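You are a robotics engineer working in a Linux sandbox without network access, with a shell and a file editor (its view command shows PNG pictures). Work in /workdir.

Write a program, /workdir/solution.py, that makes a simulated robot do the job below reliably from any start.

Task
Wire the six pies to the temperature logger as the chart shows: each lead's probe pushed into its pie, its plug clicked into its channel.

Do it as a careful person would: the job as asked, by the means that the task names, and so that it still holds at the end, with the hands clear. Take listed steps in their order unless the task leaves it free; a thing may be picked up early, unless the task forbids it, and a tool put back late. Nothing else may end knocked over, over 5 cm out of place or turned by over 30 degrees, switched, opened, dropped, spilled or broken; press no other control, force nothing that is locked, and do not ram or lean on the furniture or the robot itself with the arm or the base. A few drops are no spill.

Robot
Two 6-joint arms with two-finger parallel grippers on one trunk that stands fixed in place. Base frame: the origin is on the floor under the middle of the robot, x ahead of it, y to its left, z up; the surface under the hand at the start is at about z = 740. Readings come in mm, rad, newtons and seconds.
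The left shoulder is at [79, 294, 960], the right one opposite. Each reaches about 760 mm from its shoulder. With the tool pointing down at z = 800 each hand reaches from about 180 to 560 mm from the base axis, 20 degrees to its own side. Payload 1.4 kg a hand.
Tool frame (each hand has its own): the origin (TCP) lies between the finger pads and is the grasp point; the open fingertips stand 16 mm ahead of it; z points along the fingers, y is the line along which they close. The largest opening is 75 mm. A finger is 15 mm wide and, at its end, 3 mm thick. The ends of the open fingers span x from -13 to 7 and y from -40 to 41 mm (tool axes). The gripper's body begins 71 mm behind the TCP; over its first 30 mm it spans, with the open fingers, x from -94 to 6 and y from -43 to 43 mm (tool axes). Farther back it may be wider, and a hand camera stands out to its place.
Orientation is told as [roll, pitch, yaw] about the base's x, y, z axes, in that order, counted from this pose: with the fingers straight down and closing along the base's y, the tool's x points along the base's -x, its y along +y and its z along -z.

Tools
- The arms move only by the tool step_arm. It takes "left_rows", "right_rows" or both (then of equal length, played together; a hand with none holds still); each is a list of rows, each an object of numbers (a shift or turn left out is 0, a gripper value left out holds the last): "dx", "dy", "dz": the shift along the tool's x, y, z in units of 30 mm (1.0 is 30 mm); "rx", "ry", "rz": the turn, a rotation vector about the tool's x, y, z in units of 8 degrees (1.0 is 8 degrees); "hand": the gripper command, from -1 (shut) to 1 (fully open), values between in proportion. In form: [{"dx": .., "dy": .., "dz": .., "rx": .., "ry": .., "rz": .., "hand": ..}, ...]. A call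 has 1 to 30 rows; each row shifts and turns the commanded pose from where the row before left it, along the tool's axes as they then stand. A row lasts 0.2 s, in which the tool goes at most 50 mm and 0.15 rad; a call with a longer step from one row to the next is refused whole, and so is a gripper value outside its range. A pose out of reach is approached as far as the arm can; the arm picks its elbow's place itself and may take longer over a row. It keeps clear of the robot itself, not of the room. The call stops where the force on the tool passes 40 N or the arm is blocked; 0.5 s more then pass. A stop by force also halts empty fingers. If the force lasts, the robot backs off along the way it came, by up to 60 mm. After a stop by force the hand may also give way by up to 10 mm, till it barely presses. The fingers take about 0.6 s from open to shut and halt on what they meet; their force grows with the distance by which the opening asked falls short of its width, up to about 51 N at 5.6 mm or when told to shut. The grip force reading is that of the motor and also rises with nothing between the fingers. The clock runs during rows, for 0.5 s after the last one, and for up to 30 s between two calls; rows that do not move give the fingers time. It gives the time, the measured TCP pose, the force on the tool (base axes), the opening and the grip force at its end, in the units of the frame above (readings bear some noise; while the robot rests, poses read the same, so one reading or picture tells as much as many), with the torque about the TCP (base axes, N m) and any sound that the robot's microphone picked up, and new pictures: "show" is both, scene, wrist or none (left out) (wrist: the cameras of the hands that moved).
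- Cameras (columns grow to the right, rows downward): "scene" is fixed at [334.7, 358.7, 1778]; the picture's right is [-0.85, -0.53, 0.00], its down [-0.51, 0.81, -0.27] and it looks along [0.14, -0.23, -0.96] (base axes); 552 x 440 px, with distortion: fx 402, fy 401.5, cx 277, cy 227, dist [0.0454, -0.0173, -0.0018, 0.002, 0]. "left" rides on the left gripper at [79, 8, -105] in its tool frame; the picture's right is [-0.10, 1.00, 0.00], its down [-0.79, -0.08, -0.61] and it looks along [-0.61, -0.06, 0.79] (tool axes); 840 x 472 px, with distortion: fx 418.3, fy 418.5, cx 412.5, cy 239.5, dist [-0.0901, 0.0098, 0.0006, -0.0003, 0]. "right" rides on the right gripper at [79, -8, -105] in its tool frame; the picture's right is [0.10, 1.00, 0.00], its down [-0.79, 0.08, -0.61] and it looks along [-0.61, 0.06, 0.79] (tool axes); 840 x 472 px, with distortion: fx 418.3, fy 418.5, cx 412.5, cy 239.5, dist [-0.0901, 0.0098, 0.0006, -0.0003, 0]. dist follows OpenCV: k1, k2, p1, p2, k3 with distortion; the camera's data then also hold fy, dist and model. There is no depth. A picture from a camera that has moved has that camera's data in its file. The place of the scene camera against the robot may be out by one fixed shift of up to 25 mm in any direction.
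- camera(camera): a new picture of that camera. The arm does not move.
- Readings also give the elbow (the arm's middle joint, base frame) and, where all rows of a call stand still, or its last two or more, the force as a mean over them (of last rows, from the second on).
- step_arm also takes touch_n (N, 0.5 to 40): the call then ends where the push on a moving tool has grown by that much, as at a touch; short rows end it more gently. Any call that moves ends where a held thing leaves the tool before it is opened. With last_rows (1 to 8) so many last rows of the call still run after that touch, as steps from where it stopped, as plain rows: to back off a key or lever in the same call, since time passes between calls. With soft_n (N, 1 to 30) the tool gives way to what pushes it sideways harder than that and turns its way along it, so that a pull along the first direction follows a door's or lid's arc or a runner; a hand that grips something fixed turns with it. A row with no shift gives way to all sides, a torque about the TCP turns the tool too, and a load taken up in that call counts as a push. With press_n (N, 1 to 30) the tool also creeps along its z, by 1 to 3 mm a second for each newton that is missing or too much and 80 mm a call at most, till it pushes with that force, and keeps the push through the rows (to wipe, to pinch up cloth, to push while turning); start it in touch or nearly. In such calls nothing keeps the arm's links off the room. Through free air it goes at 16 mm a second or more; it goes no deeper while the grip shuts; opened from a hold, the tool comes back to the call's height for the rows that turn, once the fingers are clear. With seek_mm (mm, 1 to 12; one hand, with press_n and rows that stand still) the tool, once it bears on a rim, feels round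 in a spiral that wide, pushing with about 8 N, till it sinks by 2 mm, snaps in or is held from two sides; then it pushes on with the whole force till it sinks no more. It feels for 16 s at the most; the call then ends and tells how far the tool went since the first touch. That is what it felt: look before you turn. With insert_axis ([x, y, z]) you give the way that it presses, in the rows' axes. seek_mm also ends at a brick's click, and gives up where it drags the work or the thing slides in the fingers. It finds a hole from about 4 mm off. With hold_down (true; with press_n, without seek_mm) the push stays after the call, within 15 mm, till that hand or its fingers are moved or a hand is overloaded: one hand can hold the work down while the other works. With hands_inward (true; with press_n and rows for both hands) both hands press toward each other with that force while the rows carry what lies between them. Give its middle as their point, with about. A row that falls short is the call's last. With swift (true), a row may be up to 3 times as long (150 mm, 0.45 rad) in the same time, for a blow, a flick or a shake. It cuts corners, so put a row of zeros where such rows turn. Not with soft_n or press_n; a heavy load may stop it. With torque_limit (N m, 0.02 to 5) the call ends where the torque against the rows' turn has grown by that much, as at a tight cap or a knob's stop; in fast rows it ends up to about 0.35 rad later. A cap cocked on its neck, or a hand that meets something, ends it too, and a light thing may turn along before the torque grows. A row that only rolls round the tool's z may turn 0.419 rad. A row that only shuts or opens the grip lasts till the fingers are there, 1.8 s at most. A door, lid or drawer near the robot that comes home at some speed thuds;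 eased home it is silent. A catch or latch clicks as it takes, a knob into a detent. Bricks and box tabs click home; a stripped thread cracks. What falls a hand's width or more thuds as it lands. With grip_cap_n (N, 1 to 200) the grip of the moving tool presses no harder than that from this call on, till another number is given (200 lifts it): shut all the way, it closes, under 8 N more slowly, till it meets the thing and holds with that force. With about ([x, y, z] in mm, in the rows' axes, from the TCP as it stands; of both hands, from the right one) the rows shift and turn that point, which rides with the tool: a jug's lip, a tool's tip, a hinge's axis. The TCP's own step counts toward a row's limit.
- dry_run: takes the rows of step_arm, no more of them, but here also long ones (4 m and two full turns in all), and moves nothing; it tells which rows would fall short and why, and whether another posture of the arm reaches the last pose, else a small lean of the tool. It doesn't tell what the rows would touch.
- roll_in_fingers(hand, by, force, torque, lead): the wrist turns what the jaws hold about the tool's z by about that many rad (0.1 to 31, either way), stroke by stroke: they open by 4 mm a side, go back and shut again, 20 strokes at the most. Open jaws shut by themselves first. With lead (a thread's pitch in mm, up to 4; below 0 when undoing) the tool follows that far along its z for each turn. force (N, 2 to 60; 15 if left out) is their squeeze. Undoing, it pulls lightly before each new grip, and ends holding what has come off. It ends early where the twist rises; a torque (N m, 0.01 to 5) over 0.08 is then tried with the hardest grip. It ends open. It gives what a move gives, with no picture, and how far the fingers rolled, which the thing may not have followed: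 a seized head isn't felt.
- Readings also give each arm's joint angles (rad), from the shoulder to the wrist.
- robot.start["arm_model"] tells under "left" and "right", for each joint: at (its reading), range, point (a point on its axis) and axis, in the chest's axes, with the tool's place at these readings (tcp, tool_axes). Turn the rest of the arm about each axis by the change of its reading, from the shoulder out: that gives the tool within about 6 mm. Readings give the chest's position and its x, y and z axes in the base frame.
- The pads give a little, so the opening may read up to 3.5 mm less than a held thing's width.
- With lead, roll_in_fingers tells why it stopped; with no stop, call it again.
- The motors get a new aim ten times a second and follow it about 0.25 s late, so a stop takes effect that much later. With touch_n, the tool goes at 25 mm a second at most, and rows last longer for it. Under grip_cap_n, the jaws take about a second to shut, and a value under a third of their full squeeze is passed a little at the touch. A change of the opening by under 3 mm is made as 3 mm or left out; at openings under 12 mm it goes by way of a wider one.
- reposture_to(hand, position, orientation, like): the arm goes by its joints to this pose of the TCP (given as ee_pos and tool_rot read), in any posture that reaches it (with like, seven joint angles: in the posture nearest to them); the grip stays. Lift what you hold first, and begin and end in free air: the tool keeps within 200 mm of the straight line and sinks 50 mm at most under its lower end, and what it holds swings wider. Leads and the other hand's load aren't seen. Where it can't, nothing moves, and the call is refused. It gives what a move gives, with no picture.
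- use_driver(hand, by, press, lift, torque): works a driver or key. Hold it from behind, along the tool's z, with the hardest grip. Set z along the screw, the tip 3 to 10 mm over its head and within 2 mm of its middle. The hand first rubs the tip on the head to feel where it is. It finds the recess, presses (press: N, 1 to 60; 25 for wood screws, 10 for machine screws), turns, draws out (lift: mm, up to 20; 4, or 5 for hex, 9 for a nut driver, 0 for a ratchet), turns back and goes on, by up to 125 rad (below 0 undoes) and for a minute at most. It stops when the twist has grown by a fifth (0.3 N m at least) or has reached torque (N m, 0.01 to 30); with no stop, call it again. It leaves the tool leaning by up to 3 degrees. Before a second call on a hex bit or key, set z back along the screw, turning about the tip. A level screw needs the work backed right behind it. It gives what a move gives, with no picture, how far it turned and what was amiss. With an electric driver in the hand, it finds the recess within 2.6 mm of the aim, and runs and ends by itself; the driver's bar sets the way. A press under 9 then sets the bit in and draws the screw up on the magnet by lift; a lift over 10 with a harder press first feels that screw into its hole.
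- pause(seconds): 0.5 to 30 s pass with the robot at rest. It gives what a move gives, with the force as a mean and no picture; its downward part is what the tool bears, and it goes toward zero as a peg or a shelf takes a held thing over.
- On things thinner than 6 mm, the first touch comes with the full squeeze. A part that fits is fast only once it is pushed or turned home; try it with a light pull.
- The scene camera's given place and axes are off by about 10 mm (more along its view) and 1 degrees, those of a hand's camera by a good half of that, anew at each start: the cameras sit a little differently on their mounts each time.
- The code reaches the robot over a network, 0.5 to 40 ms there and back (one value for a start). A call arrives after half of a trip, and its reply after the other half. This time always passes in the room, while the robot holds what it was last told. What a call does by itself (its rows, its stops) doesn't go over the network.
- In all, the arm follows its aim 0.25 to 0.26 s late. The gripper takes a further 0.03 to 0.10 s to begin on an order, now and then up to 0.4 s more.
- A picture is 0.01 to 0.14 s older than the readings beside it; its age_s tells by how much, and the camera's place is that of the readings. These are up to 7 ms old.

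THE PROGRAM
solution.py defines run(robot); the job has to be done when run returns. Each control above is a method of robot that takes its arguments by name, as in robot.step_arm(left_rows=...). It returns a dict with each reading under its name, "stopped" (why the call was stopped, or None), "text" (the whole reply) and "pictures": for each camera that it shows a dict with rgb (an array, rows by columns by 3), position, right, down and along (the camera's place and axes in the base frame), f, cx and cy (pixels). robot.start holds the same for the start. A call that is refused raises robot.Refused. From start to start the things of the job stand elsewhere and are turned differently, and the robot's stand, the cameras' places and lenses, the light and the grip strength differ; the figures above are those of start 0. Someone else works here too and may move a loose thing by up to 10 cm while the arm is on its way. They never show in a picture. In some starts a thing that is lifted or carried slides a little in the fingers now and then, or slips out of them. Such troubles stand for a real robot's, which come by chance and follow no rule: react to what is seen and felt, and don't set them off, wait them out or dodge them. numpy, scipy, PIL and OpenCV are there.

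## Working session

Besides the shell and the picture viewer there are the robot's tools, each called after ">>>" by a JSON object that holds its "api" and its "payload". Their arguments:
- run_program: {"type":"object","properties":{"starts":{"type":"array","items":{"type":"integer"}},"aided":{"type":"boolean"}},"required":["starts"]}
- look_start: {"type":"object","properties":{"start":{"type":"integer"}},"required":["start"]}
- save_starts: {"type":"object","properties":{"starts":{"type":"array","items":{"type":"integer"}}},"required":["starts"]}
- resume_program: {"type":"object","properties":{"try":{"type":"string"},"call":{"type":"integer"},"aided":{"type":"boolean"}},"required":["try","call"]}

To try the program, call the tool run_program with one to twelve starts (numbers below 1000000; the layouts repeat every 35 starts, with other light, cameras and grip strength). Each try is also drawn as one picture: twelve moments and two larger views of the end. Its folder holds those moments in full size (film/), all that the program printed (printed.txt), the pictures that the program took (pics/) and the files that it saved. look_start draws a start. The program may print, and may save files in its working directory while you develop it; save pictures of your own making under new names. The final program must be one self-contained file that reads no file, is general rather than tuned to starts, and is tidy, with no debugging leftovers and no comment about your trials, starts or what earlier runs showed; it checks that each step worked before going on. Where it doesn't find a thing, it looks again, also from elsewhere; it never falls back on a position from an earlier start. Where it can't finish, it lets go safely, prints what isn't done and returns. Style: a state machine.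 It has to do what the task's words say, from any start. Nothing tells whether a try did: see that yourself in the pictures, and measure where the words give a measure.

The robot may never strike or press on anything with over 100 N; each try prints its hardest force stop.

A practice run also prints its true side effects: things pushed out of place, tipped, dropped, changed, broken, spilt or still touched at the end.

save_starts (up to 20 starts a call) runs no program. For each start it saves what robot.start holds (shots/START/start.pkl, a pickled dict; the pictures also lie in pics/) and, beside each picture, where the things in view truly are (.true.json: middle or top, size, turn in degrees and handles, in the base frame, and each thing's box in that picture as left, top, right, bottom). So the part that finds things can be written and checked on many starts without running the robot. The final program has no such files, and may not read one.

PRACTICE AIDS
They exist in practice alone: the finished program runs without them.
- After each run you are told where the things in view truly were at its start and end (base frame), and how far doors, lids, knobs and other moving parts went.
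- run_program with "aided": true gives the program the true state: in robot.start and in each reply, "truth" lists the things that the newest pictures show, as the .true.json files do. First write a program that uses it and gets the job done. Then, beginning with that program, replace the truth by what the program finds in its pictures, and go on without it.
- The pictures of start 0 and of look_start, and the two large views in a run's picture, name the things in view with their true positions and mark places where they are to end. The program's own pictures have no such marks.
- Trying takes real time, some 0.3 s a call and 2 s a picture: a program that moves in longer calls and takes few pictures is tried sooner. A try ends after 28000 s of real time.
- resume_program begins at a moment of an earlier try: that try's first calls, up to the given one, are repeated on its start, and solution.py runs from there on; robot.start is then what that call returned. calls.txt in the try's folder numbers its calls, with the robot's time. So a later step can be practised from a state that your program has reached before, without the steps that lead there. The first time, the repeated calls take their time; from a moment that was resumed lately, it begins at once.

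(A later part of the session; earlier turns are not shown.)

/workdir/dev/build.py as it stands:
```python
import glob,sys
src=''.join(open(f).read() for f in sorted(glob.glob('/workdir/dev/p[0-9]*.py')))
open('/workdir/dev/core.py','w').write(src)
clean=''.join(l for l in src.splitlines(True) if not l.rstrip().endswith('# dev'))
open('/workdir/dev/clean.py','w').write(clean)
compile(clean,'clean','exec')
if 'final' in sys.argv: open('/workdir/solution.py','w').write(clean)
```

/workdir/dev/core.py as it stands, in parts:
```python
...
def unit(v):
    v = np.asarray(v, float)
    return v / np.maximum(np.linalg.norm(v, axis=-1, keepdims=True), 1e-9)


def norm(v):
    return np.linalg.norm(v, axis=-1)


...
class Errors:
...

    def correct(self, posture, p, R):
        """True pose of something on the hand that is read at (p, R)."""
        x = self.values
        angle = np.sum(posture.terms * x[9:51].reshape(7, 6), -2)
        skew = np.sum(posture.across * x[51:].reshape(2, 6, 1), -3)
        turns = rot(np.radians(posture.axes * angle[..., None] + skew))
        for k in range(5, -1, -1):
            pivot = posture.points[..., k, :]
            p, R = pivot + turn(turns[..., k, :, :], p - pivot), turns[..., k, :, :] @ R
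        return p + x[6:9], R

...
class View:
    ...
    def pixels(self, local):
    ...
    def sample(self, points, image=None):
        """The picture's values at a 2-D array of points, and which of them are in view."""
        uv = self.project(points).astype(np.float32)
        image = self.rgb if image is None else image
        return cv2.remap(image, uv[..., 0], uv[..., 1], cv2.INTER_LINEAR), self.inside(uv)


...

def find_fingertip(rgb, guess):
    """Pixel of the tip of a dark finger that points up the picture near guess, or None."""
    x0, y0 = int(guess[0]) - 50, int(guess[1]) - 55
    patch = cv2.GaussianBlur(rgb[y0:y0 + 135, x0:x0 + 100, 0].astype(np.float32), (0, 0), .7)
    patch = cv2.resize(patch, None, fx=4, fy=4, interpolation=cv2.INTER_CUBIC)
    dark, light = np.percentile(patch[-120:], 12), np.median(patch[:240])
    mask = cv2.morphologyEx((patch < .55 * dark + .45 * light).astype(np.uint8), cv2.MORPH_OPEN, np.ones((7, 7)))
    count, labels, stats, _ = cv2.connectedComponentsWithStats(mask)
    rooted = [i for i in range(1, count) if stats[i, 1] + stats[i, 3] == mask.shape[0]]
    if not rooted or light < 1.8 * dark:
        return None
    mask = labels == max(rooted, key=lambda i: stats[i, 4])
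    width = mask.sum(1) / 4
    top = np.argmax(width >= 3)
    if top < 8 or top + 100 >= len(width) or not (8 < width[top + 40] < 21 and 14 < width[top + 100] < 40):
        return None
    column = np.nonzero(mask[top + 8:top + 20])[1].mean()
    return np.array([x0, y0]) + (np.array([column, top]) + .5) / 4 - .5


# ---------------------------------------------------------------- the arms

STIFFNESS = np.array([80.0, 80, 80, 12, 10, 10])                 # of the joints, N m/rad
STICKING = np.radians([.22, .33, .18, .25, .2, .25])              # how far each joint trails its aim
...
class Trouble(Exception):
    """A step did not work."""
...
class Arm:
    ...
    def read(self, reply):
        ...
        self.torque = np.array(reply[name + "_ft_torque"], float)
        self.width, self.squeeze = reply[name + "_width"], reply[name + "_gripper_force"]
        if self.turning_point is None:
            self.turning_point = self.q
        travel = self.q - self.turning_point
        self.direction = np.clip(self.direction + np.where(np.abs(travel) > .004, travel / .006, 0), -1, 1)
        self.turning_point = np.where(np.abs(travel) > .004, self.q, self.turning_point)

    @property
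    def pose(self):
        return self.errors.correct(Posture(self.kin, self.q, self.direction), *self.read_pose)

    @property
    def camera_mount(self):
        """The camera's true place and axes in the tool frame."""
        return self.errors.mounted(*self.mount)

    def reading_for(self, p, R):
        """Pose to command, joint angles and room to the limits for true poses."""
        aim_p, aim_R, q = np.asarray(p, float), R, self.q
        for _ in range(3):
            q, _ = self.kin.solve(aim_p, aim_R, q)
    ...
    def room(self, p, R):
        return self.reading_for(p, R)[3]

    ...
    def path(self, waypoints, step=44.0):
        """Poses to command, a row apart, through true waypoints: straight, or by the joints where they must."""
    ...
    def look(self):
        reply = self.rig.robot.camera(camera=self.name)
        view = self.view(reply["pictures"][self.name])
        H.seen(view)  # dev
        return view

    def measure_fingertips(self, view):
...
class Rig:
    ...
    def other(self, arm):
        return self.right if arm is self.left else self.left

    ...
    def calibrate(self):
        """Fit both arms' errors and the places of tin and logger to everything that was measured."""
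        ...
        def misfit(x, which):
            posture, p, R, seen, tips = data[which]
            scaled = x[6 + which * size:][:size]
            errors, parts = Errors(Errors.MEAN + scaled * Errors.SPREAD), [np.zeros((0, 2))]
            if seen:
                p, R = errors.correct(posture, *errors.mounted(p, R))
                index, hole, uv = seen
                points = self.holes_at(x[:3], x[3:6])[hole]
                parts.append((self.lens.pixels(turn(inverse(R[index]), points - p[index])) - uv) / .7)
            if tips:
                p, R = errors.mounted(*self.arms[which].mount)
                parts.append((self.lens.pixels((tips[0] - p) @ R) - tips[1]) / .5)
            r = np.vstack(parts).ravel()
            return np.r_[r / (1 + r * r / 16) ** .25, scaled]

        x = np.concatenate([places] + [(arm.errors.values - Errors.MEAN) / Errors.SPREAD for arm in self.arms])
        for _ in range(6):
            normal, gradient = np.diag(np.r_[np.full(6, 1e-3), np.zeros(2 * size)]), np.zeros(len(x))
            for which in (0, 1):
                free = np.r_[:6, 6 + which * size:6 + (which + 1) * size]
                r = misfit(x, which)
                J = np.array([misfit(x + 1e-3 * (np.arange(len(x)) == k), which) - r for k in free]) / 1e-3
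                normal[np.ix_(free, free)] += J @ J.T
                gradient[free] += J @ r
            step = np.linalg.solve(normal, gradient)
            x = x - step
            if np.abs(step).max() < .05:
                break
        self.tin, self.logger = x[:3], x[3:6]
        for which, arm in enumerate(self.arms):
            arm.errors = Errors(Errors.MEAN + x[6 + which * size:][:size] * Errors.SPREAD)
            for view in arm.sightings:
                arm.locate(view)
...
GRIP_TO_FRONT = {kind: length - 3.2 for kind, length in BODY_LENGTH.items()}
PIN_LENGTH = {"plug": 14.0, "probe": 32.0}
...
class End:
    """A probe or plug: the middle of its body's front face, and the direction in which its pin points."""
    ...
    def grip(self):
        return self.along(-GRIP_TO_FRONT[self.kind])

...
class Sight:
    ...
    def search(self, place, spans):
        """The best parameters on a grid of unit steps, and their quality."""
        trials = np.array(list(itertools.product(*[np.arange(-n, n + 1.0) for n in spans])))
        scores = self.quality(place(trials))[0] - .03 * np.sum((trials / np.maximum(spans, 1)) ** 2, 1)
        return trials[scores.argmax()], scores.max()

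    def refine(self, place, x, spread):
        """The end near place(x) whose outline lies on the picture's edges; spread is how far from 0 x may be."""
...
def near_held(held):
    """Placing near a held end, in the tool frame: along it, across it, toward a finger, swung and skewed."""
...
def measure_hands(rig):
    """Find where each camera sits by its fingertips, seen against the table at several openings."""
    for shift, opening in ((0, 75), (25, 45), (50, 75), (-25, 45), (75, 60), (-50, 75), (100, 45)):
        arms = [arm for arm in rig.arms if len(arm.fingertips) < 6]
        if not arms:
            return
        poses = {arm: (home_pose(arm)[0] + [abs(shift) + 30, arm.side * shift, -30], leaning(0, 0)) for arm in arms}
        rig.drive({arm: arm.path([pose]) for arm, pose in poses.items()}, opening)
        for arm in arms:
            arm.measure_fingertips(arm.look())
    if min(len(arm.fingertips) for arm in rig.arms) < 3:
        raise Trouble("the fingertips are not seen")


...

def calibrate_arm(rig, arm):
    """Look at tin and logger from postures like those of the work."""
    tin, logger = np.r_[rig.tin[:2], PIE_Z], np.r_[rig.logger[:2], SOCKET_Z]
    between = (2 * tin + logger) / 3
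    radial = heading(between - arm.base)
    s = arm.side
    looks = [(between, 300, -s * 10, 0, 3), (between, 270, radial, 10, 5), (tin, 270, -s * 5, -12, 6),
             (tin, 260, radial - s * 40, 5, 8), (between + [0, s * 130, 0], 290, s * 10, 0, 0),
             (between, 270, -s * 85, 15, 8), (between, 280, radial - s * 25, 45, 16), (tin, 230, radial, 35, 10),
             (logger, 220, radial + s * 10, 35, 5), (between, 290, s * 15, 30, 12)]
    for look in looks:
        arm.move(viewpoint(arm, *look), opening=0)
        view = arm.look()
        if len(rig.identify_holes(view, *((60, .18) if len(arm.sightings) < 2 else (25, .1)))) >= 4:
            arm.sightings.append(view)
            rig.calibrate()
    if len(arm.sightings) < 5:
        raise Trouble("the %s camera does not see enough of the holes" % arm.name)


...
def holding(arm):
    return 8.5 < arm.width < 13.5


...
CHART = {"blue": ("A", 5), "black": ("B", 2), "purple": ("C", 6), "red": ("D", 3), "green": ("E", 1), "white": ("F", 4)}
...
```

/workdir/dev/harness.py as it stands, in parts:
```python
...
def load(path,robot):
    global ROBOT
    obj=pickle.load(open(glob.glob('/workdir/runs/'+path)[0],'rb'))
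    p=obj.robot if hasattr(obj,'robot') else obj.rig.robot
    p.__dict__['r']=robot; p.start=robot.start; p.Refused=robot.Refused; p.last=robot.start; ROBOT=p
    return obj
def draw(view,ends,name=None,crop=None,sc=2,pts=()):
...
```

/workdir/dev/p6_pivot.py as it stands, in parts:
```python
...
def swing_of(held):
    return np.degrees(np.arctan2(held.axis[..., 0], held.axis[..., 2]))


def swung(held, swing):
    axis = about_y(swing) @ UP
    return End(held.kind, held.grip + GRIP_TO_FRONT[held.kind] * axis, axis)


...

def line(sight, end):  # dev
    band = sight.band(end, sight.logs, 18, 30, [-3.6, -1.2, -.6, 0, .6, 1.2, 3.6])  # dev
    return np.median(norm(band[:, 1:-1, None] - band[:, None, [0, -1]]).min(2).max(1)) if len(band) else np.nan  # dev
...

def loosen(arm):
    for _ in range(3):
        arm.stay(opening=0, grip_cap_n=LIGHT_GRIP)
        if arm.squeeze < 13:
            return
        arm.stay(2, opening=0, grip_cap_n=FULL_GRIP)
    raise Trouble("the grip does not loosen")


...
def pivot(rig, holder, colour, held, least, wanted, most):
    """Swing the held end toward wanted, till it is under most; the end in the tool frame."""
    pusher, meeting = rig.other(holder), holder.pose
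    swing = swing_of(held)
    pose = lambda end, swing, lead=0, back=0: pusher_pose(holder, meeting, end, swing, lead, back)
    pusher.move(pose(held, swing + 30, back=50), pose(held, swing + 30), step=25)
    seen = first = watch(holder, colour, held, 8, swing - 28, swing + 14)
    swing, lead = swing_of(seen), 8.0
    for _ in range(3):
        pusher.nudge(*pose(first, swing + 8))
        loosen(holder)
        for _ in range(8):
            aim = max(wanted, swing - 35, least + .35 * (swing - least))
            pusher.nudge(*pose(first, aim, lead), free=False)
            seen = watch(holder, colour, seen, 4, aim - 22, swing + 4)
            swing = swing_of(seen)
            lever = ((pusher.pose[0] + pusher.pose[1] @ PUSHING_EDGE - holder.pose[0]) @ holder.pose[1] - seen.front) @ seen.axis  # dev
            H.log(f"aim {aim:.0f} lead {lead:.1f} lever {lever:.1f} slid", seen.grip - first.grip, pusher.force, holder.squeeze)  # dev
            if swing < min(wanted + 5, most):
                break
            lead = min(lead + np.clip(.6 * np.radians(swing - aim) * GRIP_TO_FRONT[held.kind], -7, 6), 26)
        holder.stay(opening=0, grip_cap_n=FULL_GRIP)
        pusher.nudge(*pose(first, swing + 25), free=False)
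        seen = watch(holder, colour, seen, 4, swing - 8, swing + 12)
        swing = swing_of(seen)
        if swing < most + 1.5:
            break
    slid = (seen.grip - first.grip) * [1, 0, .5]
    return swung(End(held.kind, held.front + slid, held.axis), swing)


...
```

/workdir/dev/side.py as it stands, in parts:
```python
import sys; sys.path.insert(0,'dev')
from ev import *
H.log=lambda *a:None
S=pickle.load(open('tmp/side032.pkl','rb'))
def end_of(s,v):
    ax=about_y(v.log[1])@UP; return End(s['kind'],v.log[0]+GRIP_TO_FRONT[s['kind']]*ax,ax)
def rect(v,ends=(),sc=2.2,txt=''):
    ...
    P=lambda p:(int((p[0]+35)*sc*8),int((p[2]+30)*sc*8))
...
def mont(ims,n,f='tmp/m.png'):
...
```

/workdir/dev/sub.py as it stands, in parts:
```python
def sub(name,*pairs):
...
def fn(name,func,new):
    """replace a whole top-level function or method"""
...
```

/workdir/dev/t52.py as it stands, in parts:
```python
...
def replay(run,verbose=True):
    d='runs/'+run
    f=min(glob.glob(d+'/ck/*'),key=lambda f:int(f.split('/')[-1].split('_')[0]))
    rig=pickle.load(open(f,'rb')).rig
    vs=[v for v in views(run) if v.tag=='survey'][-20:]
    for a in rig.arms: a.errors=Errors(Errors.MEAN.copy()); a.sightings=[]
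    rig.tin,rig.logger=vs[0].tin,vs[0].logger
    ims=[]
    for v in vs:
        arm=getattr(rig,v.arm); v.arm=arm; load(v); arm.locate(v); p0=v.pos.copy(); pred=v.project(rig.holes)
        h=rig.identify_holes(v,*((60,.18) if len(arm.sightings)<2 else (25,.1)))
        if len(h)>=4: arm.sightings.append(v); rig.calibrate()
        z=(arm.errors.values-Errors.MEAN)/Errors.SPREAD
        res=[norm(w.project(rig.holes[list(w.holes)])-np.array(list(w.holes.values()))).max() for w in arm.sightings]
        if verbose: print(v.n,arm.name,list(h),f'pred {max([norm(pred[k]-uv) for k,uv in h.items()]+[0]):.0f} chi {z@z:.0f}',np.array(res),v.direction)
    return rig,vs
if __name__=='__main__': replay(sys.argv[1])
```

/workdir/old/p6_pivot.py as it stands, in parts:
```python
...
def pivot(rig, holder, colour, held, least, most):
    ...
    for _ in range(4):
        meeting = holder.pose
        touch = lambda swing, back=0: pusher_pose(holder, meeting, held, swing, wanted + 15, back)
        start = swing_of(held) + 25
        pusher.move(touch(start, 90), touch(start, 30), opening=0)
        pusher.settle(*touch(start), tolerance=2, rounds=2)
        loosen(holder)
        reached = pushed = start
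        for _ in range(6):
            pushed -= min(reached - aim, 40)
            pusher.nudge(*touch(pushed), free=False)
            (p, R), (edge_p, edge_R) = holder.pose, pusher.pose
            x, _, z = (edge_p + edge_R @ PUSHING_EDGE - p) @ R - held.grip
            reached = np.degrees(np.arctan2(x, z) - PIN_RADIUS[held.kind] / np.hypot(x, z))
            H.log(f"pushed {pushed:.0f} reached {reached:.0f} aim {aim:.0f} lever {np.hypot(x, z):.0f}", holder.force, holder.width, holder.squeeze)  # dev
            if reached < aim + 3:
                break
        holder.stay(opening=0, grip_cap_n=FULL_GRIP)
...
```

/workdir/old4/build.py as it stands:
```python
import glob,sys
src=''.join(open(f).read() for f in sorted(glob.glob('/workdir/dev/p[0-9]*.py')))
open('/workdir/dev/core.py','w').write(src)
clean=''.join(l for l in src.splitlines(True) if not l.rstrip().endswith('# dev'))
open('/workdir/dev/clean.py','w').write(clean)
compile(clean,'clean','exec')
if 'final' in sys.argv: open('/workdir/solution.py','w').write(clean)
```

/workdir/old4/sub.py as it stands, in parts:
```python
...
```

View /workdir/tmp/m.png

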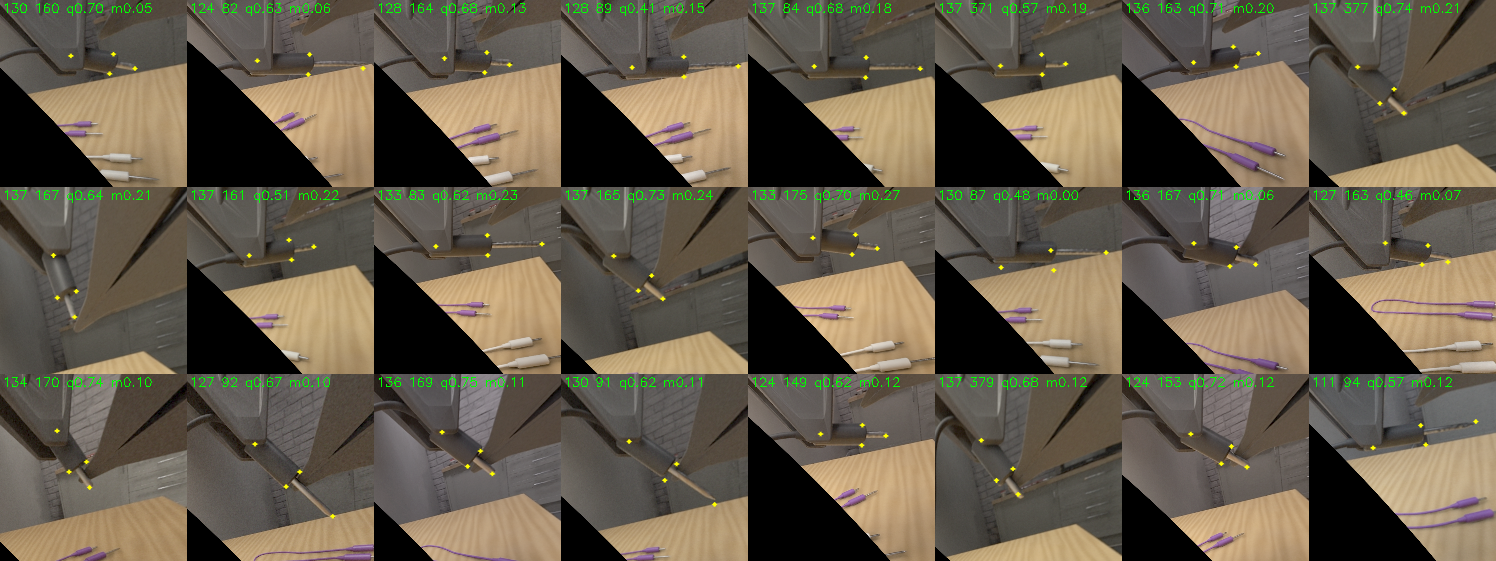

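```bash
cd /workdir; python3 - <<'E'
import sys; sys.path.insert(0,'/workdir/dev')
from sub import *
s=open('/workdir/dev/p6_pivot.py').read()
a=s.index('def line(sight'); b=s.index('def loosen')
s=s[:a]+'''class SideSight(Sight):
    """A Sight of a held end against the room. Its pin counts more, as a black body hardly shows on the dark floor."""

    def __init__(self, view, colour):
        super().__init__(view, colour, back=13)
        if colour == "black":
            self.layers[..., 3] = 1

    def quality(self, end):
        outline, seen = super().quality(end)
        pin, axis = PIN_LENGTH[end.kind], end.axis[:, None]
        points = end.front[:, None] + np.r_[np.linspace(2, pin - 3, 8), -4.5, -3, pin + 2, pin + 4][:, None] * axis
        aside = 3 * unit(np.cross(points - self.view.pos, axis))
        left, middle, right = (self.view.sample(points + k * aside, self.logs)[0] for k in (-1, 0, 1))
        ridge = np.clip(np.sum((middle - left) * (middle - right), -1), 0, np.minimum(norm(middle - left), norm(middle - right)) ** 2)
        return .75 * outline + ridge / (ridge + .1) @ np.repeat([1, -1], [8, 4]) / 32, seen


def from_the_side(view, colour, held, shift, swings, about):
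    """The held end in a view whose pose is given in the holder's tool frame.

    It is sought within shift of its place, and swung by between two angles about a point so far ahead of its grip."""
    sight, swinging = SideSight(view, colour), near_held(swung(held, swing_of(held) + np.mean(swings)))

    def place(x):
        end = swinging(x)
        return End(end.kind, end.front - about * (end.axis - held.axis), end.axis)

    for reach in (shift, 2 * shift):
        x, quality = sight.search(place, (reach, reach, 0, int(np.ptp(swings)) // 4 + 1, 0))
        if quality > .45:
            break
    return sight.refine(place, x, np.array([20, 20, .5, 50, .3]))


def watch(holder, colour, held, shift, swings, about=0.0):
    """The held end as the other hand's camera sees it."""
    view = holder.rig.other(holder).look()
    p, R = holder.pose
    view.pos, view.R = (view.pos - p) @ R, R.T @ view.R
    found = from_the_side(view, colour, held, shift, swings, about)
    H.log("watch", found.grip, f"swing {swing_of(found):.1f} q{found.quality:.2f} seen{found.seen:.2f} w{holder.width}")  # dev
    H.draw(view, [found], "watch", 90, 1)  # dev
    if found.quality < .3 or not holding(holder):
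        raise Trouble("the held %s %s is not seen from the side" % (colour, held.kind))
    return found


'''+s[b:]
open('/workdir/dev/p6_pivot.py','w').write(s)
sub('p6','watch(holder, colour, held, 8, swing - 28, swing + 14)','watch(holder, colour, held, 9, (-28, 14), about=GRIP_TO_FRONT[held.kind])',
 'watch(holder, colour, seen, 4, aim - 22, swing + 4)','watch(holder, colour, seen, 5, (aim - swing - 25, 10))',
 'watch(holder, colour, seen, 4, swing - 8, swing + 12)','watch(holder, colour, seen, 5, (-12, 16))')
sub('p1','''    def correct(self, posture, p, R):''','''    @property
    def strain(self):
        """How unlikely such errors are: the sum of their squares, each in units of its spread."""
        return np.sum(((self.values - self.MEAN) / self.SPREAD) ** 2)

    def correct(self, posture, p, R):''')
sub('p2','''            r = np.vstack(parts).ravel()
            return np.r_[r / (1 + r * r / 16) ** .25, scaled]
''','''            return np.r_[np.vstack(parts).ravel(), scaled]
''','''                normal[np.ix_(free, free)] += J @ J.T
                gradient[free] += J @ r
''','''                trust = np.r_[(1 + r[:-size] ** 2 / 16) ** -.5, np.ones(size)]
                normal[np.ix_(free, free)] += J * trust @ J.T
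                gradient[free] += J * trust @ r
''','''        for _ in range(6):
            normal, gradient''','''        for _ in range(8):
            normal, gradient''')
sub('p4','''def calibrate_arm(rig, arm):''','''def drop_odd_view(rig, arm):
    """Leave out a view that is at odds with the others, as when a joint's play happened to lie on the other side."""
    views = arm.sightings

    def strain_without(odd):
        arm.sightings = [view for view in views if view is not odd]
        rig.calibrate()
        return arm.errors.strain + 20 * (odd is not None)

    strain_without(min(views + [None], key=strain_without))
    H.log("odd view", len(views), len(arm.sightings), arm.errors.strain)  # dev


def calibrate_arm(rig, arm):''','''            rig.calibrate()
    if len(arm.sightings) < 5''','''            rig.calibrate()
            if len(arm.sightings) > 3 and arm.errors.strain > 35:
                drop_odd_view(rig, arm)
    H.log("calibrated", arm.name, len(arm.sightings), arm.errors.strain)  # dev
    if len(arm.sightings) < 5''')
E
python3 dev/build.py
python3 - <<'E'
s=open('/workdir/dev/t52.py').read()
s=s.replace("rig.calibrate()\n","rig.calibrate()\n        if len(h)>=4 and len(arm.sightings)>3 and arm.errors.strain>35: drop_odd_view(rig,arm)\n").replace("from ev import *","from ev import *\nH.log=print")
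s=s.replace("if __name__=='__main__': replay(sys.argv[1])","""if __name__=='__main__':
    for d in sorted(glob.glob('runs/'+sys.argv[1])):
        t=time.time(); rig,vs=replay(d[5:],False); print(d,[(len(a.sightings),round(a.errors.strain),sum(max(v.holes)>5 for v in a.sightings)) for a in rig.arms],rig.tin,rig.logger,round(time.time()-t,1))""")
open('/workdir/dev/t52.py','w').write(s)
E
python3 dev/t52.py '032_*'
cat > tmp/a.py <<'E'
import sys; sys.path.insert(0,'dev')
from side import *
from multiprocessing import Pool
def work(s):
    held=end_of(s,s['before']); out=[]
    for i,v in enumerate(s['side']):
        held=from_the_side(load(v),s['colour'],held,*((9,(-28,14),GRIP_TO_FRONT[held.kind]) if i==0 else (5,(-55,10),0))); out.append(held); del v.rgb
    return out
R=Pool(2).map(work,S)
rows=[(s,v,e) for s,r in zip(S,R) for v,e in zip(s['side'],r)]
for c in CHART: print(c,np.percentile([e.quality for s,v,e in rows if s['colour']==c and s['run'][-3:]!='119'],[0,3,50]).round(2).tolist())
print([round(e.quality,2) for s,v,e in rows if s['run'][-3:]=='119'][:20])
bad=[(s,v,e) for s,v,e in rows if s['run'][-3:] not in('119','127') and (e.quality<.5 or s['colour']!='black' and norm(e.tip-end_of(s,v).tip)>5)]+[r for r in rows if r[0]['run'][-3:]=='119'][::6]
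mont([rect(load(v),[e],1.7,txt=f"{s['run'][-3:]} {v.n} q{e.quality:.2f}") for s,v,e in bad[:16]],8)
E
python3 tmp/a.py | sed 's/np.float64//g'
```

```text
runs/032_start111 [(10, 29, np.int64(7)), (10, 8, np.int64(9))] [452.  101.2   2.1] [595.2 121.6   1.9] 2.3
odd view 4 3 3.895387630049411
runs/032_start119 [(8, 12, np.int64(3)), (10, 22, np.int64(10))] [381.1 -73.3  -1.9] [512.2 -69.2  -1.1] 2.7
runs/032_start124 [(9, 16, np.int64(3)), (10, 20, np.int64(9))] [329.3   8.5  -1.2] [466.1   0.8   0.1] 2.1
runs/032_start125 [(10, 9, np.int64(7)), (10, 18, np.int64(10))] [314.2  18.8  -2.8] [444.9  13.   -0.6] 2.2
runs/032_start127 [(10, 21, np.int64(9)), (10, 16, np.int64(9))] [276.9 -75.8  -0.1] [419.5 -75.9   0.3] 2.2
runs/032_start128 [(10, 11, np.int64(7)), (10, 15, np.int64(10))] [323.1  66.3  -0.3] [456.2  61.2  -2.2] 2.1
runs/032_start130 [(10, 30, np.int64(5)), (10, 11, np.int64(9))] [284.3 -20.4  -2.4] [428.1  -7.4  -2.5] 2.2
runs/032_start133 [(9, 11, np.int64(6)), (10, 29, np.int64(10))] [315.5  88.9   1.1] [452.3  79.2   5.9] 2.2
runs/032_start134 [(10, 25, np.int64(3)), (10, 31, np.int64(9))] [295.1  19.1  -1. ] [432.9  19.9   4. ] 2.1
runs/032_start136 [(10, 20, np.int64(3)), (10, 26, np.int64(9))] [380.5  -9.1   3.2] [523.4  -8.4  -1.3] 2.2
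odd view 4 3 57.873080147999396
odd view 4 3 48.73045799031922
odd view 4 3 48.68179590304729
odd view 4 3 48.73713155760773
odd view 4 3 48.742812091507716
odd view 4 3 48.674262492004075
odd view 4 4 51.366790302785596
runs/032_start137 [(4, 61, np.int64(2)), (10, 22, np.int64(9))] [382.6  38.7   4.9] [533.4  46.    2.9] 5.2
runs/032_start138 [(10, 20, np.int64(7)), (10, 14, np.int64(9))] [388.6   1.2  -0.3] [533.6  -2.3  -1.9] 2.1
blue [0.56, 0.61, 0.79]
black [0.49, 0.52, 0.69]
purple [0.62, 0.64, 0.81]
red [0.66, 0.67, 0.81]
green [0.59, 0.69, 0.83]
white [0.49, 0.59, 0.76]
[(0.43), (0.46), (0.45), (0.69), (0.67), (0.66), (0.6), (0.46), (0.46), (0.36), (0.37), (0.42), (0.38), (0.39), (0.43), (0.38), (0.36), (0.47), (0.52), (0.48)]
```

View /workdir/tmp/m.png

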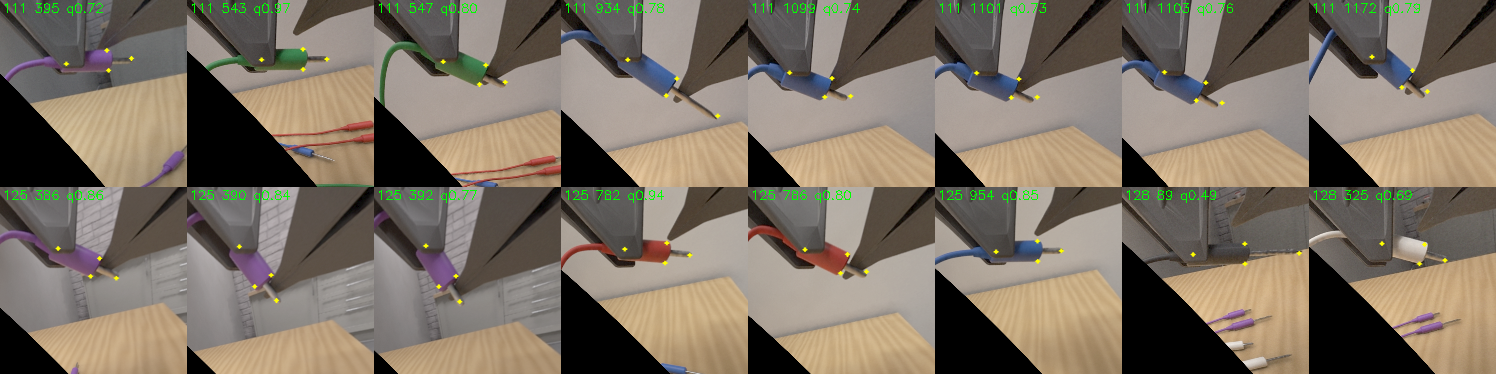

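```bash
cd /workdir; cat > tmp/a.py <<'E'
import sys; sys.path.insert(0,'dev')
from t52 import *
rig,vs=replay('032_start137',True)
print([(v.n,v.arm) for v in views('032_start137') if v.tag=='survey'])
E
python3 tmp/a.py | sed 's/np.int64//g; s/[()]//g' | grep -v " right " | cut -c1-200;python3 tmp/a.py | tail -1
```

```text
24 left [0, 1, 2, 4, 5] pred 3 chi 44 [0.3] [ 1.  -1.   1.   1.  -0.7  1. ]
26 left [0, 1, 2, 4, 5] pred 18 chi 55 [0.7 0.3] [-1. -1.  1. -1. -1. -1.]
28 left [0, 2, 3, 4, 5] pred 3 chi 58 [0.7 0.6 0.6] [ 0.8  1.  -1.   1.  -1.   1. ]
odd view 4 3 57.873080147999396
30 left [1, 4, 5, 6, 7, 8, 9, 10, 11] pred 14 chi 58 [0.7 0.6 0.6] [ 1. -1.  1. -1.  1. -1.]
odd view 4 3 48.73045799031922
32 left [0, 1, 2, 6, 7, 8, 9, 10, 11] pred 17 chi 49 [0.5 0.3 0.3] [-1. -1.  1.  1.  1.  1.]
odd view 4 3 48.68179590304729
34 left [0, 1, 2, 3, 4, 5, 6, 7, 8, 9, 10, 11] pred 40 chi 49 [0.5 0.3 0.3] [ 1.  1. -1. -1. -1. -1.]
odd view 4 3 48.73713155760773
36 left [6, 7, 8, 9, 10, 11] pred 35 chi 49 [0.5 0.3 0.3] [-1. -1.  1. -1. -1.  1.]
odd view 4 3 48.742812091507716
38 left [0, 1, 2, 4, 5, 6, 7, 8, 9, 10] pred 18 chi 49 [0.5 0.3 0.3] [ 1.  1.  1. -1.  1.  1.]
odd view 4 3 48.674262492004075
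40 left [6, 7, 8, 9, 10, 11] pred 35 chi 49 [0.4 0.3 0.2] [-1.  1. -1.  1. -1. -1.]
odd view 4 4 51.366790302785596
42 left [0, 1, 2, 6, 7, 8, 9, 10, 11] pred 10 chi 51 [0.4 0.3 0.2 0.7] [ 1. -1. -1.  1.  1.  1.]
[3, 'left', 4, 'right', 6, 'left', 7, 'right', 9, 'left', 10, 'right', 12, 'left', 14, 'left', 16, 'left', 18, 'left', 20, 'left', 22, 'left', 24, 'left', 26, 'left', 28, 'left', 30, 'left', 32, 'left
[(3, 'left'), (4, 'right'), (6, 'left'), (7, 'right'), (9, 'left'), (10, 'right'), (12, 'left'), (14, 'left'), (16, 'left'), (18, 'left'), (20, 'left'), (22, 'left'), (24, 'left'), (26, 'left'), (28, 'left'), (30, 'left'), (32, 'left'), (34, 'left'), (36, 'left'), (38, 'left'), (40, 'left'), (42, 'left'), (45, 'right'), (47, 'right'), (49, 'right'), (51, 'right'), (53, 'right'), (55, 'right'), (57, 'right'), (59, 'right'), (61, 'right'), (63, 'right')]
```

```bash
cd /workdir; cat > tmp/a.py <<'E'
import sys; sys.path.insert(0,'dev')
from ev import *
for d in sorted(glob.glob('runs/03[12]_start*'))+sorted(glob.glob('runs/02[57]_start*')):
    f=min(glob.glob(d+'/ck/*'),key=lambda f:int(f.split('/')[-1].split('_')[0]))
    rig=pickle.load(open(f,'rb')).rig
    for arm in rig.arms:
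        p,R=arm.camera_mount
        r=np.array([rig.lens.pixels((a-p)@R)-b for a,b in arm.fingertips])
        if np.abs(r).max()>1.5: print(d,arm.name,r.round(0).tolist(),[round(a[1]) for a,b in arm.fingertips])
vs=[v for v in views('032_start137') if v.arm=='left'][:3]
rig=pickle.load(open(glob.glob('runs/032_start137/ck/64_choose*')[0],'rb')).rig
ims=[]
for v in vs:
    im=load(v).rgb[...,::-1].copy()
    for a,b in rig.left.fingertips[2*len(ims):][:2]: cv2.circle(im,tuple(np.int32(b).tolist()),3,(0,0,255),1)
    ims.append(im[110:290,200:640])
cv2.imwrite('tmp/m.png',np.hstack(ims))
E
python3 tmp/a.py
```

```text
runs/031_start87 right [[0.0, 0.0], [-42.0, 7.0], [0.0, -0.0], [-0.0, -0.0], [0.0, -0.0], [0.0, -0.0]] [-39, 39, -24, 24, -39, 39]
runs/031_start88 left [[-0.0, 0.0], [35.0, 3.0], [-0.0, -0.0], [-0.0, 0.0], [-0.0, -0.0], [-0.0, -1.0], [-0.0, -0.0]] [39, -24, 24, 39, 24, -32, 32]
runs/031_start90 left [[14.0, 37.0], [-0.0, 0.0], [0.0, -0.0], [-0.0, -0.0], [-0.0, -0.0], [-0.0, 0.0]] [-39, 39, -24, 24, -39, 39]
runs/031_start90 right [[-0.0, 4.0], [0.0, -0.0], [-1.0, 0.0], [0.0, -1.0], [-0.0, 0.0], [0.0, -0.0], [0.0, 0.0]] [-39, -24, 24, -39, 39, -24, 24]
runs/031_start94 left [[15.0, 26.0], [-0.0, 0.0], [0.0, -0.0], [-0.0, 0.0], [-0.0, -1.0], [-0.0, 0.0]] [-39, 39, -24, 24, -39, 39]
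runs/031_start95 right [[0.0, 0.0], [0.0, -0.0], [-51.0, 14.0], [0.0, 0.0], [0.0, 0.0], [-1.0, -1.0]] [-39, -24, 24, -39, -24, 24]
runs/032_start111 left [[-0.0, -0.0], [1.0, 0.0], [36.0, 18.0], [0.0, 0.0], [-0.0, -0.0], [-3.0, -3.0]] [-24, -39, 39, -32, -24, 24]
runs/032_start125 left [[-26.0, 24.0], [-0.0, 0.0], [1.0, -1.0], [-0.0, -0.0], [1.0, -1.0], [-0.0, 0.0]] [-39, 39, -24, 24, -39, 39]
runs/032_start125 right [[0.0, 0.0], [-37.0, 12.0], [0.0, -0.0], [0.0, -0.0], [0.0, -0.0], [0.0, -0.0]] [-39, 39, -24, 24, -39, 39]
runs/032_start133 left [[-0.0, -0.0], [39.0, 40.0], [-0.0, 0.0], [-1.0, -1.0], [-0.0, -0.0], [-0.0, -0.0]] [-39, 24, -39, 39, -24, 32]
runs/032_start137 left [[43.0, 18.0], [-0.0, -0.0], [15.0, 50.0], [-0.0, 0.0], [-0.0, -3.0], [-1.0, -0.0]] [-39, 39, -24, 24, -39, 39]
runs/032_start137 right [[0.0, 1.0], [-58.0, 7.0], [0.0, -0.0], [0.0, -0.0], [1.0, 0.0], [-0.0, -1.0]] [-39, 39, -24, 24, -39, 39]
runs/025_start2 right [[0.0, -0.0], [-0.0, -0.0], [-0.0, 2.0], [0.0, -0.0], [0.0, -0.0], [0.0, -0.0], [-0.0, -0.0]] [-39, 39, -24, -39, -24, -32, 32]
runs/025_start3 left [[0.0, -0.0], [-0.0, -0.0], [-0.0, -0.0], [-0.0, -0.0], [22.0, 18.0], [-0.0, -0.0]] [-39, 39, 24, 39, -24, 24]
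runs/025_start4 left [[28.0, 45.0], [-0.0, 0.0], [4.0, 12.0], [-0.0, -0.0], [-1.0, -3.0], [-0.0, -0.0]] [-39, 39, -24, 24, -39, 39]
runs/025_start5 left [[-12.0, 28.0], [-1.0, 0.0], [21.0, 50.0], [2.0, -3.0], [-1.0, 0.0], [2.0, -3.0]] [-39, 39, -24, 24, 39, 24]
runs/025_start6 left [[0.0, -0.0], [-0.0, -0.0], [-0.0, -0.0], [-0.0, -0.0], [1.0, 4.0], [0.0, -0.0], [-0.0, 0.0]] [-24, -39, 24, -32, -39, -24, 24]
runs/025_start6 right [[-0.0, -0.0], [0.0, 0.0], [0.0, -0.0], [-0.0, -0.0], [0.0, 0.0], [0.0, -0.0], [-2.0, 0.0]] [-39, -24, 24, -39, 39, -24, 24]
runs/025_start7 left [[0.0, 0.0], [0.0, -0.0], [0.0, -0.0], [0.0, -1.0], [-23.0, 10.0], [0.0, -0.0]] [39, 24, 39, 32, 39, 24]
runs/025_start9 left [[9.0, -13.0], [0.0, -0.0], [-27.0, 6.0], [3.0, -3.0], [-32.0, 30.0], [0.0, -0.0]] [-39, 39, -24, 24, -39, 39]
runs/025_start9 right [[0.0, 0.0], [-50.0, 18.0], [0.0, -0.0], [0.0, -1.0], [-0.0, 0.0], [0.0, -1.0]] [-39, 39, -24, 24, -39, 39]
runs/027_start35 left [[-4.0, 7.0], [3.0, -1.0], [1.0, -0.0], [-0.0, -0.0], [1.0, -0.0], [-3.0, 7.0], [-0.0, -0.0]] [39, -24, 24, 39, 24, -31, 31]
runs/027_start41 left [[-1.0, -0.0], [-0.0, -0.0], [47.0, 20.0], [-0.0, -0.0], [-3.0, -1.0], [1.0, 0.0]] [-24, -39, 39, -32, 32, -39]
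runs/027_start47 left [[-8.0, 30.0], [-0.0, 0.0], [2.0, -2.0], [-0.0, 1.0], [2.0, -2.0], [0.0, -1.0]] [-39, 39, 24, 39, 24, 31]
runs/027_start48 left [[-21.0, 45.0], [0.0, -0.0], [-0.0, 0.0], [0.0, -1.0], [0.0, -0.0], [0.0, 0.0], [0.0, -0.0]] [39, -24, -39, 39, -24, -32, 32]
runs/027_start56 left [[-0.0, 0.0], [-0.0, -1.0], [-1.0, -0.0], [-0.0, 0.0], [11.0, 24.0], [-0.0, 0.0]] [39, -24, 24, 39, -24, 32]
runs/027_start62 right [[6.0, 22.0], [-0.0, 0.0], [-1.0, -0.0], [-0.0, -1.0], [1.0, 1.0], [-0.0, -0.0], [-1.0, -0.0]] [-39, -24, 24, -39, 39, -24, 24]
runs/027_start69 left [[-0.0, 0.0], [2.0, -3.0], [0.0, -0.0], [-7.0, 13.0], [-0.0, 0.0], [0.0, -0.0]] [39, -24, 24, -39, 39, 32]
```

View /workdir/tmp/m.png

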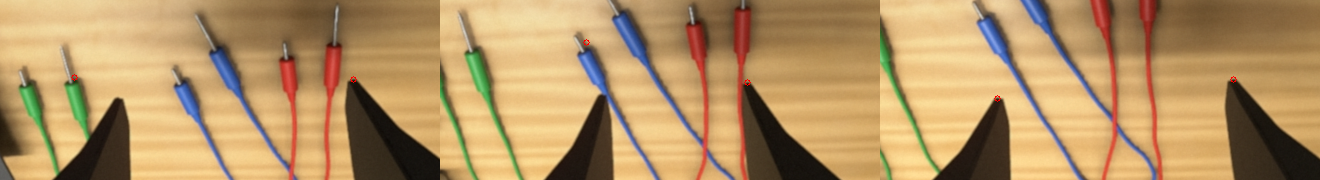

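```bash
cd /workdir; python3 - <<'E'
import sys; sys.path.insert(0,'/workdir/dev')
from sub import *
fn('p1','find_fingertip','''def find_fingertip(rgb, guess):
    """Pixel of the tip of a dark finger that points up the picture near guess, or None."""
    x0, y0 = int(guess[0]) - 50, int(guess[1]) - 55
    patch = cv2.GaussianBlur(rgb[y0:y0 + 135, x0:x0 + 100].astype(np.float32), (0, 0), .7).max(-1)
    patch = cv2.resize(patch, None, fx=4, fy=4, interpolation=cv2.INTER_CUBIC)
    dark, light = np.percentile(patch[-120:], 12), np.median(patch[:240])
    mask = cv2.morphologyEx((patch < .55 * dark + .45 * light).astype(np.uint8), cv2.MORPH_OPEN, np.ones((7, 7)))
    count, labels, stats, _ = cv2.connectedComponentsWithStats(mask)
    rooted = [i for i in range(1, count) if stats[i, 1] + stats[i, 3] == mask.shape[0]]
    if not rooted or light < 1.8 * dark:
        return None
    mask = labels == max(rooted, key=lambda i: stats[i, 4])
    top = np.argmax(mask.sum(1) >= 12)
    if not 8 <= top < len(mask) - 140:
        return None
    labels = cv2.connectedComponents(np.uint8(mask[top:top + 141]))[1]
    wedge = labels == labels[0].max()
    widths = wedge[::20].sum(1) / 4          # they grow steadily on a finger, but not on a lead or its end
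    if not (8 < widths[2] < 21 and 14 < widths[5] < 40 and np.diff(widths).min() > .4):
        return None
    column = np.nonzero(wedge[8:20])[1].mean()
    return np.array([x0, y0]) + (np.array([column, top]) + .5) / 4 - .5
''')
sub('p2',"(1 + r[:-size] ** 2 / 16) ** -.5","1 / (1 + r[:-size] ** 2 / 16)")
sub('p4',"len(arm.fingertips) < 6]","len(arm.fingertips) < 7]")
E
python3 dev/build.py
python3 - <<'E'
s=open('/workdir/dev/t52.py').read()
s=s.replace("    rig.tin,rig.logger=vs[0]","""    for a in rig.arms: a.old=len(a.fingertips); a.fingertips=[]
    for v in views(run):
        if v.tag=='survey' and abs(v.read_pose[0][1])>280: getattr(rig,v.arm).measure_fingertips(load(v))
    rig.tin,rig.logger=vs[0]""")
s=s.replace("sum(max(v.holes)>5 for v in a.sightings))","a.old,len(a.fingertips),round(float(max(norm(rig.lens.pixels((p-a.camera_mount[0])@a.camera_mount[1])-b) for p,b in a.fingertips))))")
open('/workdir/dev/t52.py','w').write(s)
E
python3 dev/t52.py '032_*'; python3 - <<'E'
import pickle
L=pickle.load(open('/workdir/tmp/layouts.pkl','rb'))
for k in(6,14,19,20,22,32): print(k,L[k])
E
```

```text
runs/032_start111 [(10, 23, 6, 11, 5), (10, 8, 6, 6, 0)] [453.2  99.6   2. ] [596.4 119.5   1.8] 2.7
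odd view 4 3 3.905483202944488
runs/032_start119 [(8, 12, 6, 7, 0), (10, 22, 6, 6, 1)] [381.1 -73.4  -1.9] [512.2 -69.3  -1.1] 3.1
runs/032_start124 [(9, 16, 6, 8, 1), (10, 19, 6, 6, 0)] [329.2   8.7  -1.2] [466.    1.    0.1] 2.4
runs/032_start125 [(10, 10, 6, 6, 0), (10, 16, 6, 5, 1)] [314.3  18.6  -2.8] [445.1  12.7  -0.5] 2.4
runs/032_start127 [(10, 20, 7, 8, 1), (10, 16, 6, 6, 1)] [277.  -75.8  -0.1] [419.5 -76.    0.2] 2.6
runs/032_start128 [(10, 12, 6, 14, 5), (10, 15, 6, 3, 0)] [323.3  66.4  -0.3] [456.4  61.3  -2.2] 2.4
runs/032_start130 [(10, 30, 6, 8, 1), (10, 10, 7, 4, 0)] [284.5 -20.5  -2.3] [428.4  -7.4  -2.4] 2.4
runs/032_start133 [(9, 11, 6, 9, 0), (10, 28, 6, 6, 0)] [315.4  88.8   1.1] [452.3  79.1   5.9] 2.4
runs/032_start134 [(10, 26, 6, 10, 4), (10, 31, 6, 6, 0)] [295.1  19.1  -1. ] [432.9  19.9   4. ] 2.6
runs/032_start136 [(10, 20, 7, 9, 0), (10, 26, 6, 6, 0)] [380.6  -9.1   3.2] [523.5  -8.5  -1.4] 2.6
runs/032_start137 [(10, 19, 6, 3, 1), (10, 25, 6, 5, 1)] [375.7  37.4   5.7] [526.1  46.9   3.7] 2.5
runs/032_start138 [(10, 20, 7, 7, 0), (10, 13, 7, 7, 1)] [388.6   1.2  -0.3] [533.6  -2.3  -1.9] 2.4
6 (array([450.27486646, 102.9119752 ,   2.09869386]), array([593.17133279, 123.27563248,   1.91094883]), 'runs/027_start41')
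14 (array([379.36663895, -72.59066653,  -2.04961399]), array([510.42748939, -68.68323817,  -1.26215793]), 'runs/031_start84')
19 (array([330.6482445 ,   9.01583208,  -1.11059001]), array([4.67396095e+02, 1.62670217e+00, 2.10236763e-01]), 'runs/031_start89')
20 (array([314.26090555,  17.54230069,  -3.05051884]), array([445.06443082,  11.09404728,  -0.83662201]), 'runs/031_start90')
22 (array([277.21871536, -76.07334658,  -0.33446857]), array([ 4.19702513e+02, -7.68145329e+01, -4.21100773e-03]), 'runs/031_start92')Traceback (most recent call last):
  File "<stdin>", line 3, in <module>
KeyError: 32
```

```bash
cd /workdir; grep -v "refit\|grasp plan\|holes" runs/032_start124/log.txt | awk -F'[][ ]' '$2>488 && $2<554' | cut -c1-175; echo; grep -v "refit\|grasp plan\|holes\|nudge" runs/032_start136/log.txt | awk -F'[][ ]' '$2>520 && $2<554' | cut -c1-175
```

```text
[489 449] press 4 depth 30.9 [  0.2   0.1 -15.3] [-1.4 -1.2  7.7] None True
[490 450] STATE purple_probe_release cpu20
[495 455] STATE choose cpu20 [371.0, -85.0, 798.0] 0
[496 458] STATE green_plug_seek cpu20
[498 459] underneath 20 0
[498 459] underneath -7 0.0048192013
[498 459] underneath 20 0
[498 459] underneath -7 0.0048192013
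[498 459] ends green | plug [363.8 194.5 745.9] -33 q0.74 s1.13 l0.56 f1.00 True | probe [388.  223.7 745.9] -34 q0.72 s1.09 l0.20 f1.00 True
[500 461] underneath 22 0.86940545
[500 461] underneath 22 0.86940545
[500 461] ends green | plug [365.8 194.  745.9] -34 q0.83 s1.27 l0.59 f1.00 True | probe [389.7 223.5 745.9] -33 q0.82 s1.19 l0.39 f1.00 True
[500 461] STATE green_plug_approach cpu21 [373.0, 184.0, 746.0] 90
[503 463] STATE green_plug_pick cpu21
[503 463] landing [18.5 18.5] [11. 11.]
[506 465] nudge left asked 8.4 left [1.  0.7 0.7] F [-1.  -0.2  0.7]
[507 466] nudge left asked 5.5 left [-0.1 -0.4 -0.2] F [-0.7  0.5  0. ]
[508 467] nudge left asked 6.2 left [ 1.   0.3 -5.2] F [-1.4  1.2  4.9]
[509 467] at table [ 1.1 -0.3  0.7] table 741.4 lifted 0.0
[510 468] gripped 10.4
[511 469] RESYNC left stopped in row 2 (left hand): the force on the tool passed its limit at 40 N (the readings are from after the stop); the commanded pose is now the measur
[511 469] TROUBLE stopped in row 2 (left hand): the force on the tool passed its limit at 40 N (the readings are from after the stop); the commanded pose is now the measured o
[511 469] STATE green_plug_recover cpu22 [373.0, 184.0, 746.0] 90
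[513 470] STATE green_plug_retreat cpu22
[518 478] in step left [ 0.3 -1.5 -0.6]
[520 480] match tin [-1.4  3.   0. ] 0.76 here 0.75
[523 483] empty set()
[523 483] STATE choose cpu22 [374.0, 185.0, 746.0] 90
[523 483] STATE green_plug_seek cpu22
[525 485] underneath 19 0
[525 485] underneath -7 0.0
[525 485] underneath 19 0
[525 485] underneath -7 0.0
[525 485] ends green | plug [364.8 196.2 745.9] -34 q0.75 s1.13 l0.58 f1.00 True | probe [387.9 223.6 745.9] -34 q0.73 s1.11 l0.22 f1.00 True
[527 487] underneath 18 0.885687
[527 487] underneath 18 0.885687
[527 487] ends green | plug [366.2 196.7 745.9] -34 q0.83 s1.26 l0.58 f1.00 True | probe [388.5 224.8 745.9] -33 q0.84 s1.21 l0.41 f1.00 True
[527 487] STATE green_plug_approach cpu23 [374.0, 185.0, 746.0] 90
[530 488] STATE green_plug_pick cpu23
[530 488] landing [18.5 18.5] [11. 11.]
[533 491] nudge left asked 8.7 left [-0.6 -0.3  0.8] F [-1.1  0.7  0.2]
[534 492] nudge left asked 5.2 left [0.1 1.3 0.6] F [0.  0.8 0.9]
[535 493] nudge left asked 5.4 left [ 0.  -0.5 -5.1] F [-2.1 -0.4  5.5]
[536 493] at table [1.4 1.  0.6] table 741.3 lifted 0.0
[537 494] gripped 10.4
[539 499] RESYNC left None [-21.1 -58.1  -8.3] ['t: 499.4', 'stops so far: 1, the hardest at 40 N']
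[542 503] in hand [ 0.7 -0.2 10.8] swing 98.5 skew 0.3 farther 1.8 q0.89 gain0.07 seen0.79 w10.4 needle 0.00
[542 503] STATE green_plug_swing cpu24
[542 503] swings [0.9, 0.9, 1.0, 1.0, 1.0, 1.0, 1.0, 1.0, 1.0, 1.0, 1.0, 1.0, 1.0] 21 31 59
[542 503] meeting [-10. 190.  35.  20.] room 0.33
[543 507] RESYNC left None [ 29.2  28.  -39.9] ['t: 507.3', 'stops so far: 1, the hardest at 40 N']
[546 510] watch [ 0.3  0.4 10.4] swing 98.5 q0.91 seen1.00 w10.4 line 0.03
[547 511] nudge right asked 9.2 left [ 1.1 -0.7 -0.9] F [-1.6 -4.6  1.1]
[548 512] RESYNC left stopped in row 1 (left hand): the held thing left the tool; the commanded pose is now the measured one [-9.1 -3.8 -1.8] ['t: 512.4', 'heard: thud', 'stop
[553 517] TROUBLE the grip does not loosen
[553 517] STATE green_plug_recover cpu24 [253.0, 160.0, 746.0] 90

[523 482] STATE choose cpu22 [404.0, -232.0, 830.0] 90
[524 484] STATE green_plug_seek cpu22
[526 486] underneath -21 1.0
[526 486] underneath 12 0.7792937
[526 486] underneath -21 1.0
[526 486] underneath 12 0.7792937
[526 486] ends green | probe [421.2 208.7 745.9] -24 q0.72 s1.15 l0.21 f1.00 True | plug [403.5 175.4 745.9] -24 q0.71 s1.13 l0.48 f1.00 True
[528 488] underneath -21 1.0
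[528 488] underneath 13 0.8539358
[528 488] underneath -21 1.0
[528 488] underneath 13 0.8539358
[528 488] ends green | probe [424.2 207.3 745.9] -24 q0.80 s1.23 l0.35 f1.00 True | plug [405.6 174.3 745.9] -24 q0.80 s1.22 l0.60 f1.00 True
[528 488] STATE green_plug_approach cpu23 [419.0, 158.0, 746.0] 90
[531 490] STATE green_plug_pick cpu24
[531 490] landing [18.5 18.5] [11. 11.]
[537 494] at table [0.6 0.2 0.8] table 741.3 lifted 0.0
[538 495] gripped 10.5
[540 496] in hand [-0.7 -0.1 11. ] swing 98.2 skew -0.5 farther 3.5 q0.79 gain0.11 seen0.70 w10.5 needle 0.00
[540 496] STATE green_plug_swing cpu24
[540 496] swings [1.0, 1.0, 1.0, 1.0, 1.0, 1.0, 1.0, 1.0, 1.0, 1.0, 1.0, 1.0, 1.0] 21 31 59
[540 496] meeting [-10. 190.  35.  20.] room 0.48
[543 503] watch [-1.2 -0.  10.5] swing 98.1 q0.94 seen1.00 w10.5 line 0.02
[547 506] watch [-1.8  0.  15.4] swing 104.0 q0.94 seen1.00 w11.1 line 0.03
[547 506] aim 63 lead 8.0 lever 5.3 slid [-0.6  0.1  4.9] [-1.3  1.2  1.8] 4.8
[549 508] watch [-2.1 -0.  16.7] swing 97.7 q0.92 seen1.00 w11.3 line 0.03
[549 508] aim 69 lead 14.0 lever 4.6 slid [-0.9  0.   6.2] [-0.7  0.7  3. ] 4.6
[551 510] watch [-3.9  0.  17.6] swing 89.1 q0.92 seen1.00 w11.3 line 0.02
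[551 510] aim 63 lead 20.0 lever 4.2 slid [-2.7  0.1  7. ] [-1.1  1.2  2.5] 4.8
[552 511] RESYNC right stopped in row 5 (left hand): the held thing left the tool; the commanded pose is now the measured one [-0.9  2.5  3.1] ['t: 510.9', 'heard: thud', 'sto
[553 511] watch [-2.   0.  18.9] swing 50.6 q0.13 seen1.00 w0.0 line 0.08
[553 511] TROUBLE the held green plug is not seen from the side
[553 511] STATE green_plug_recover cpu24 [331.0, 127.0, 746.0] 90
```

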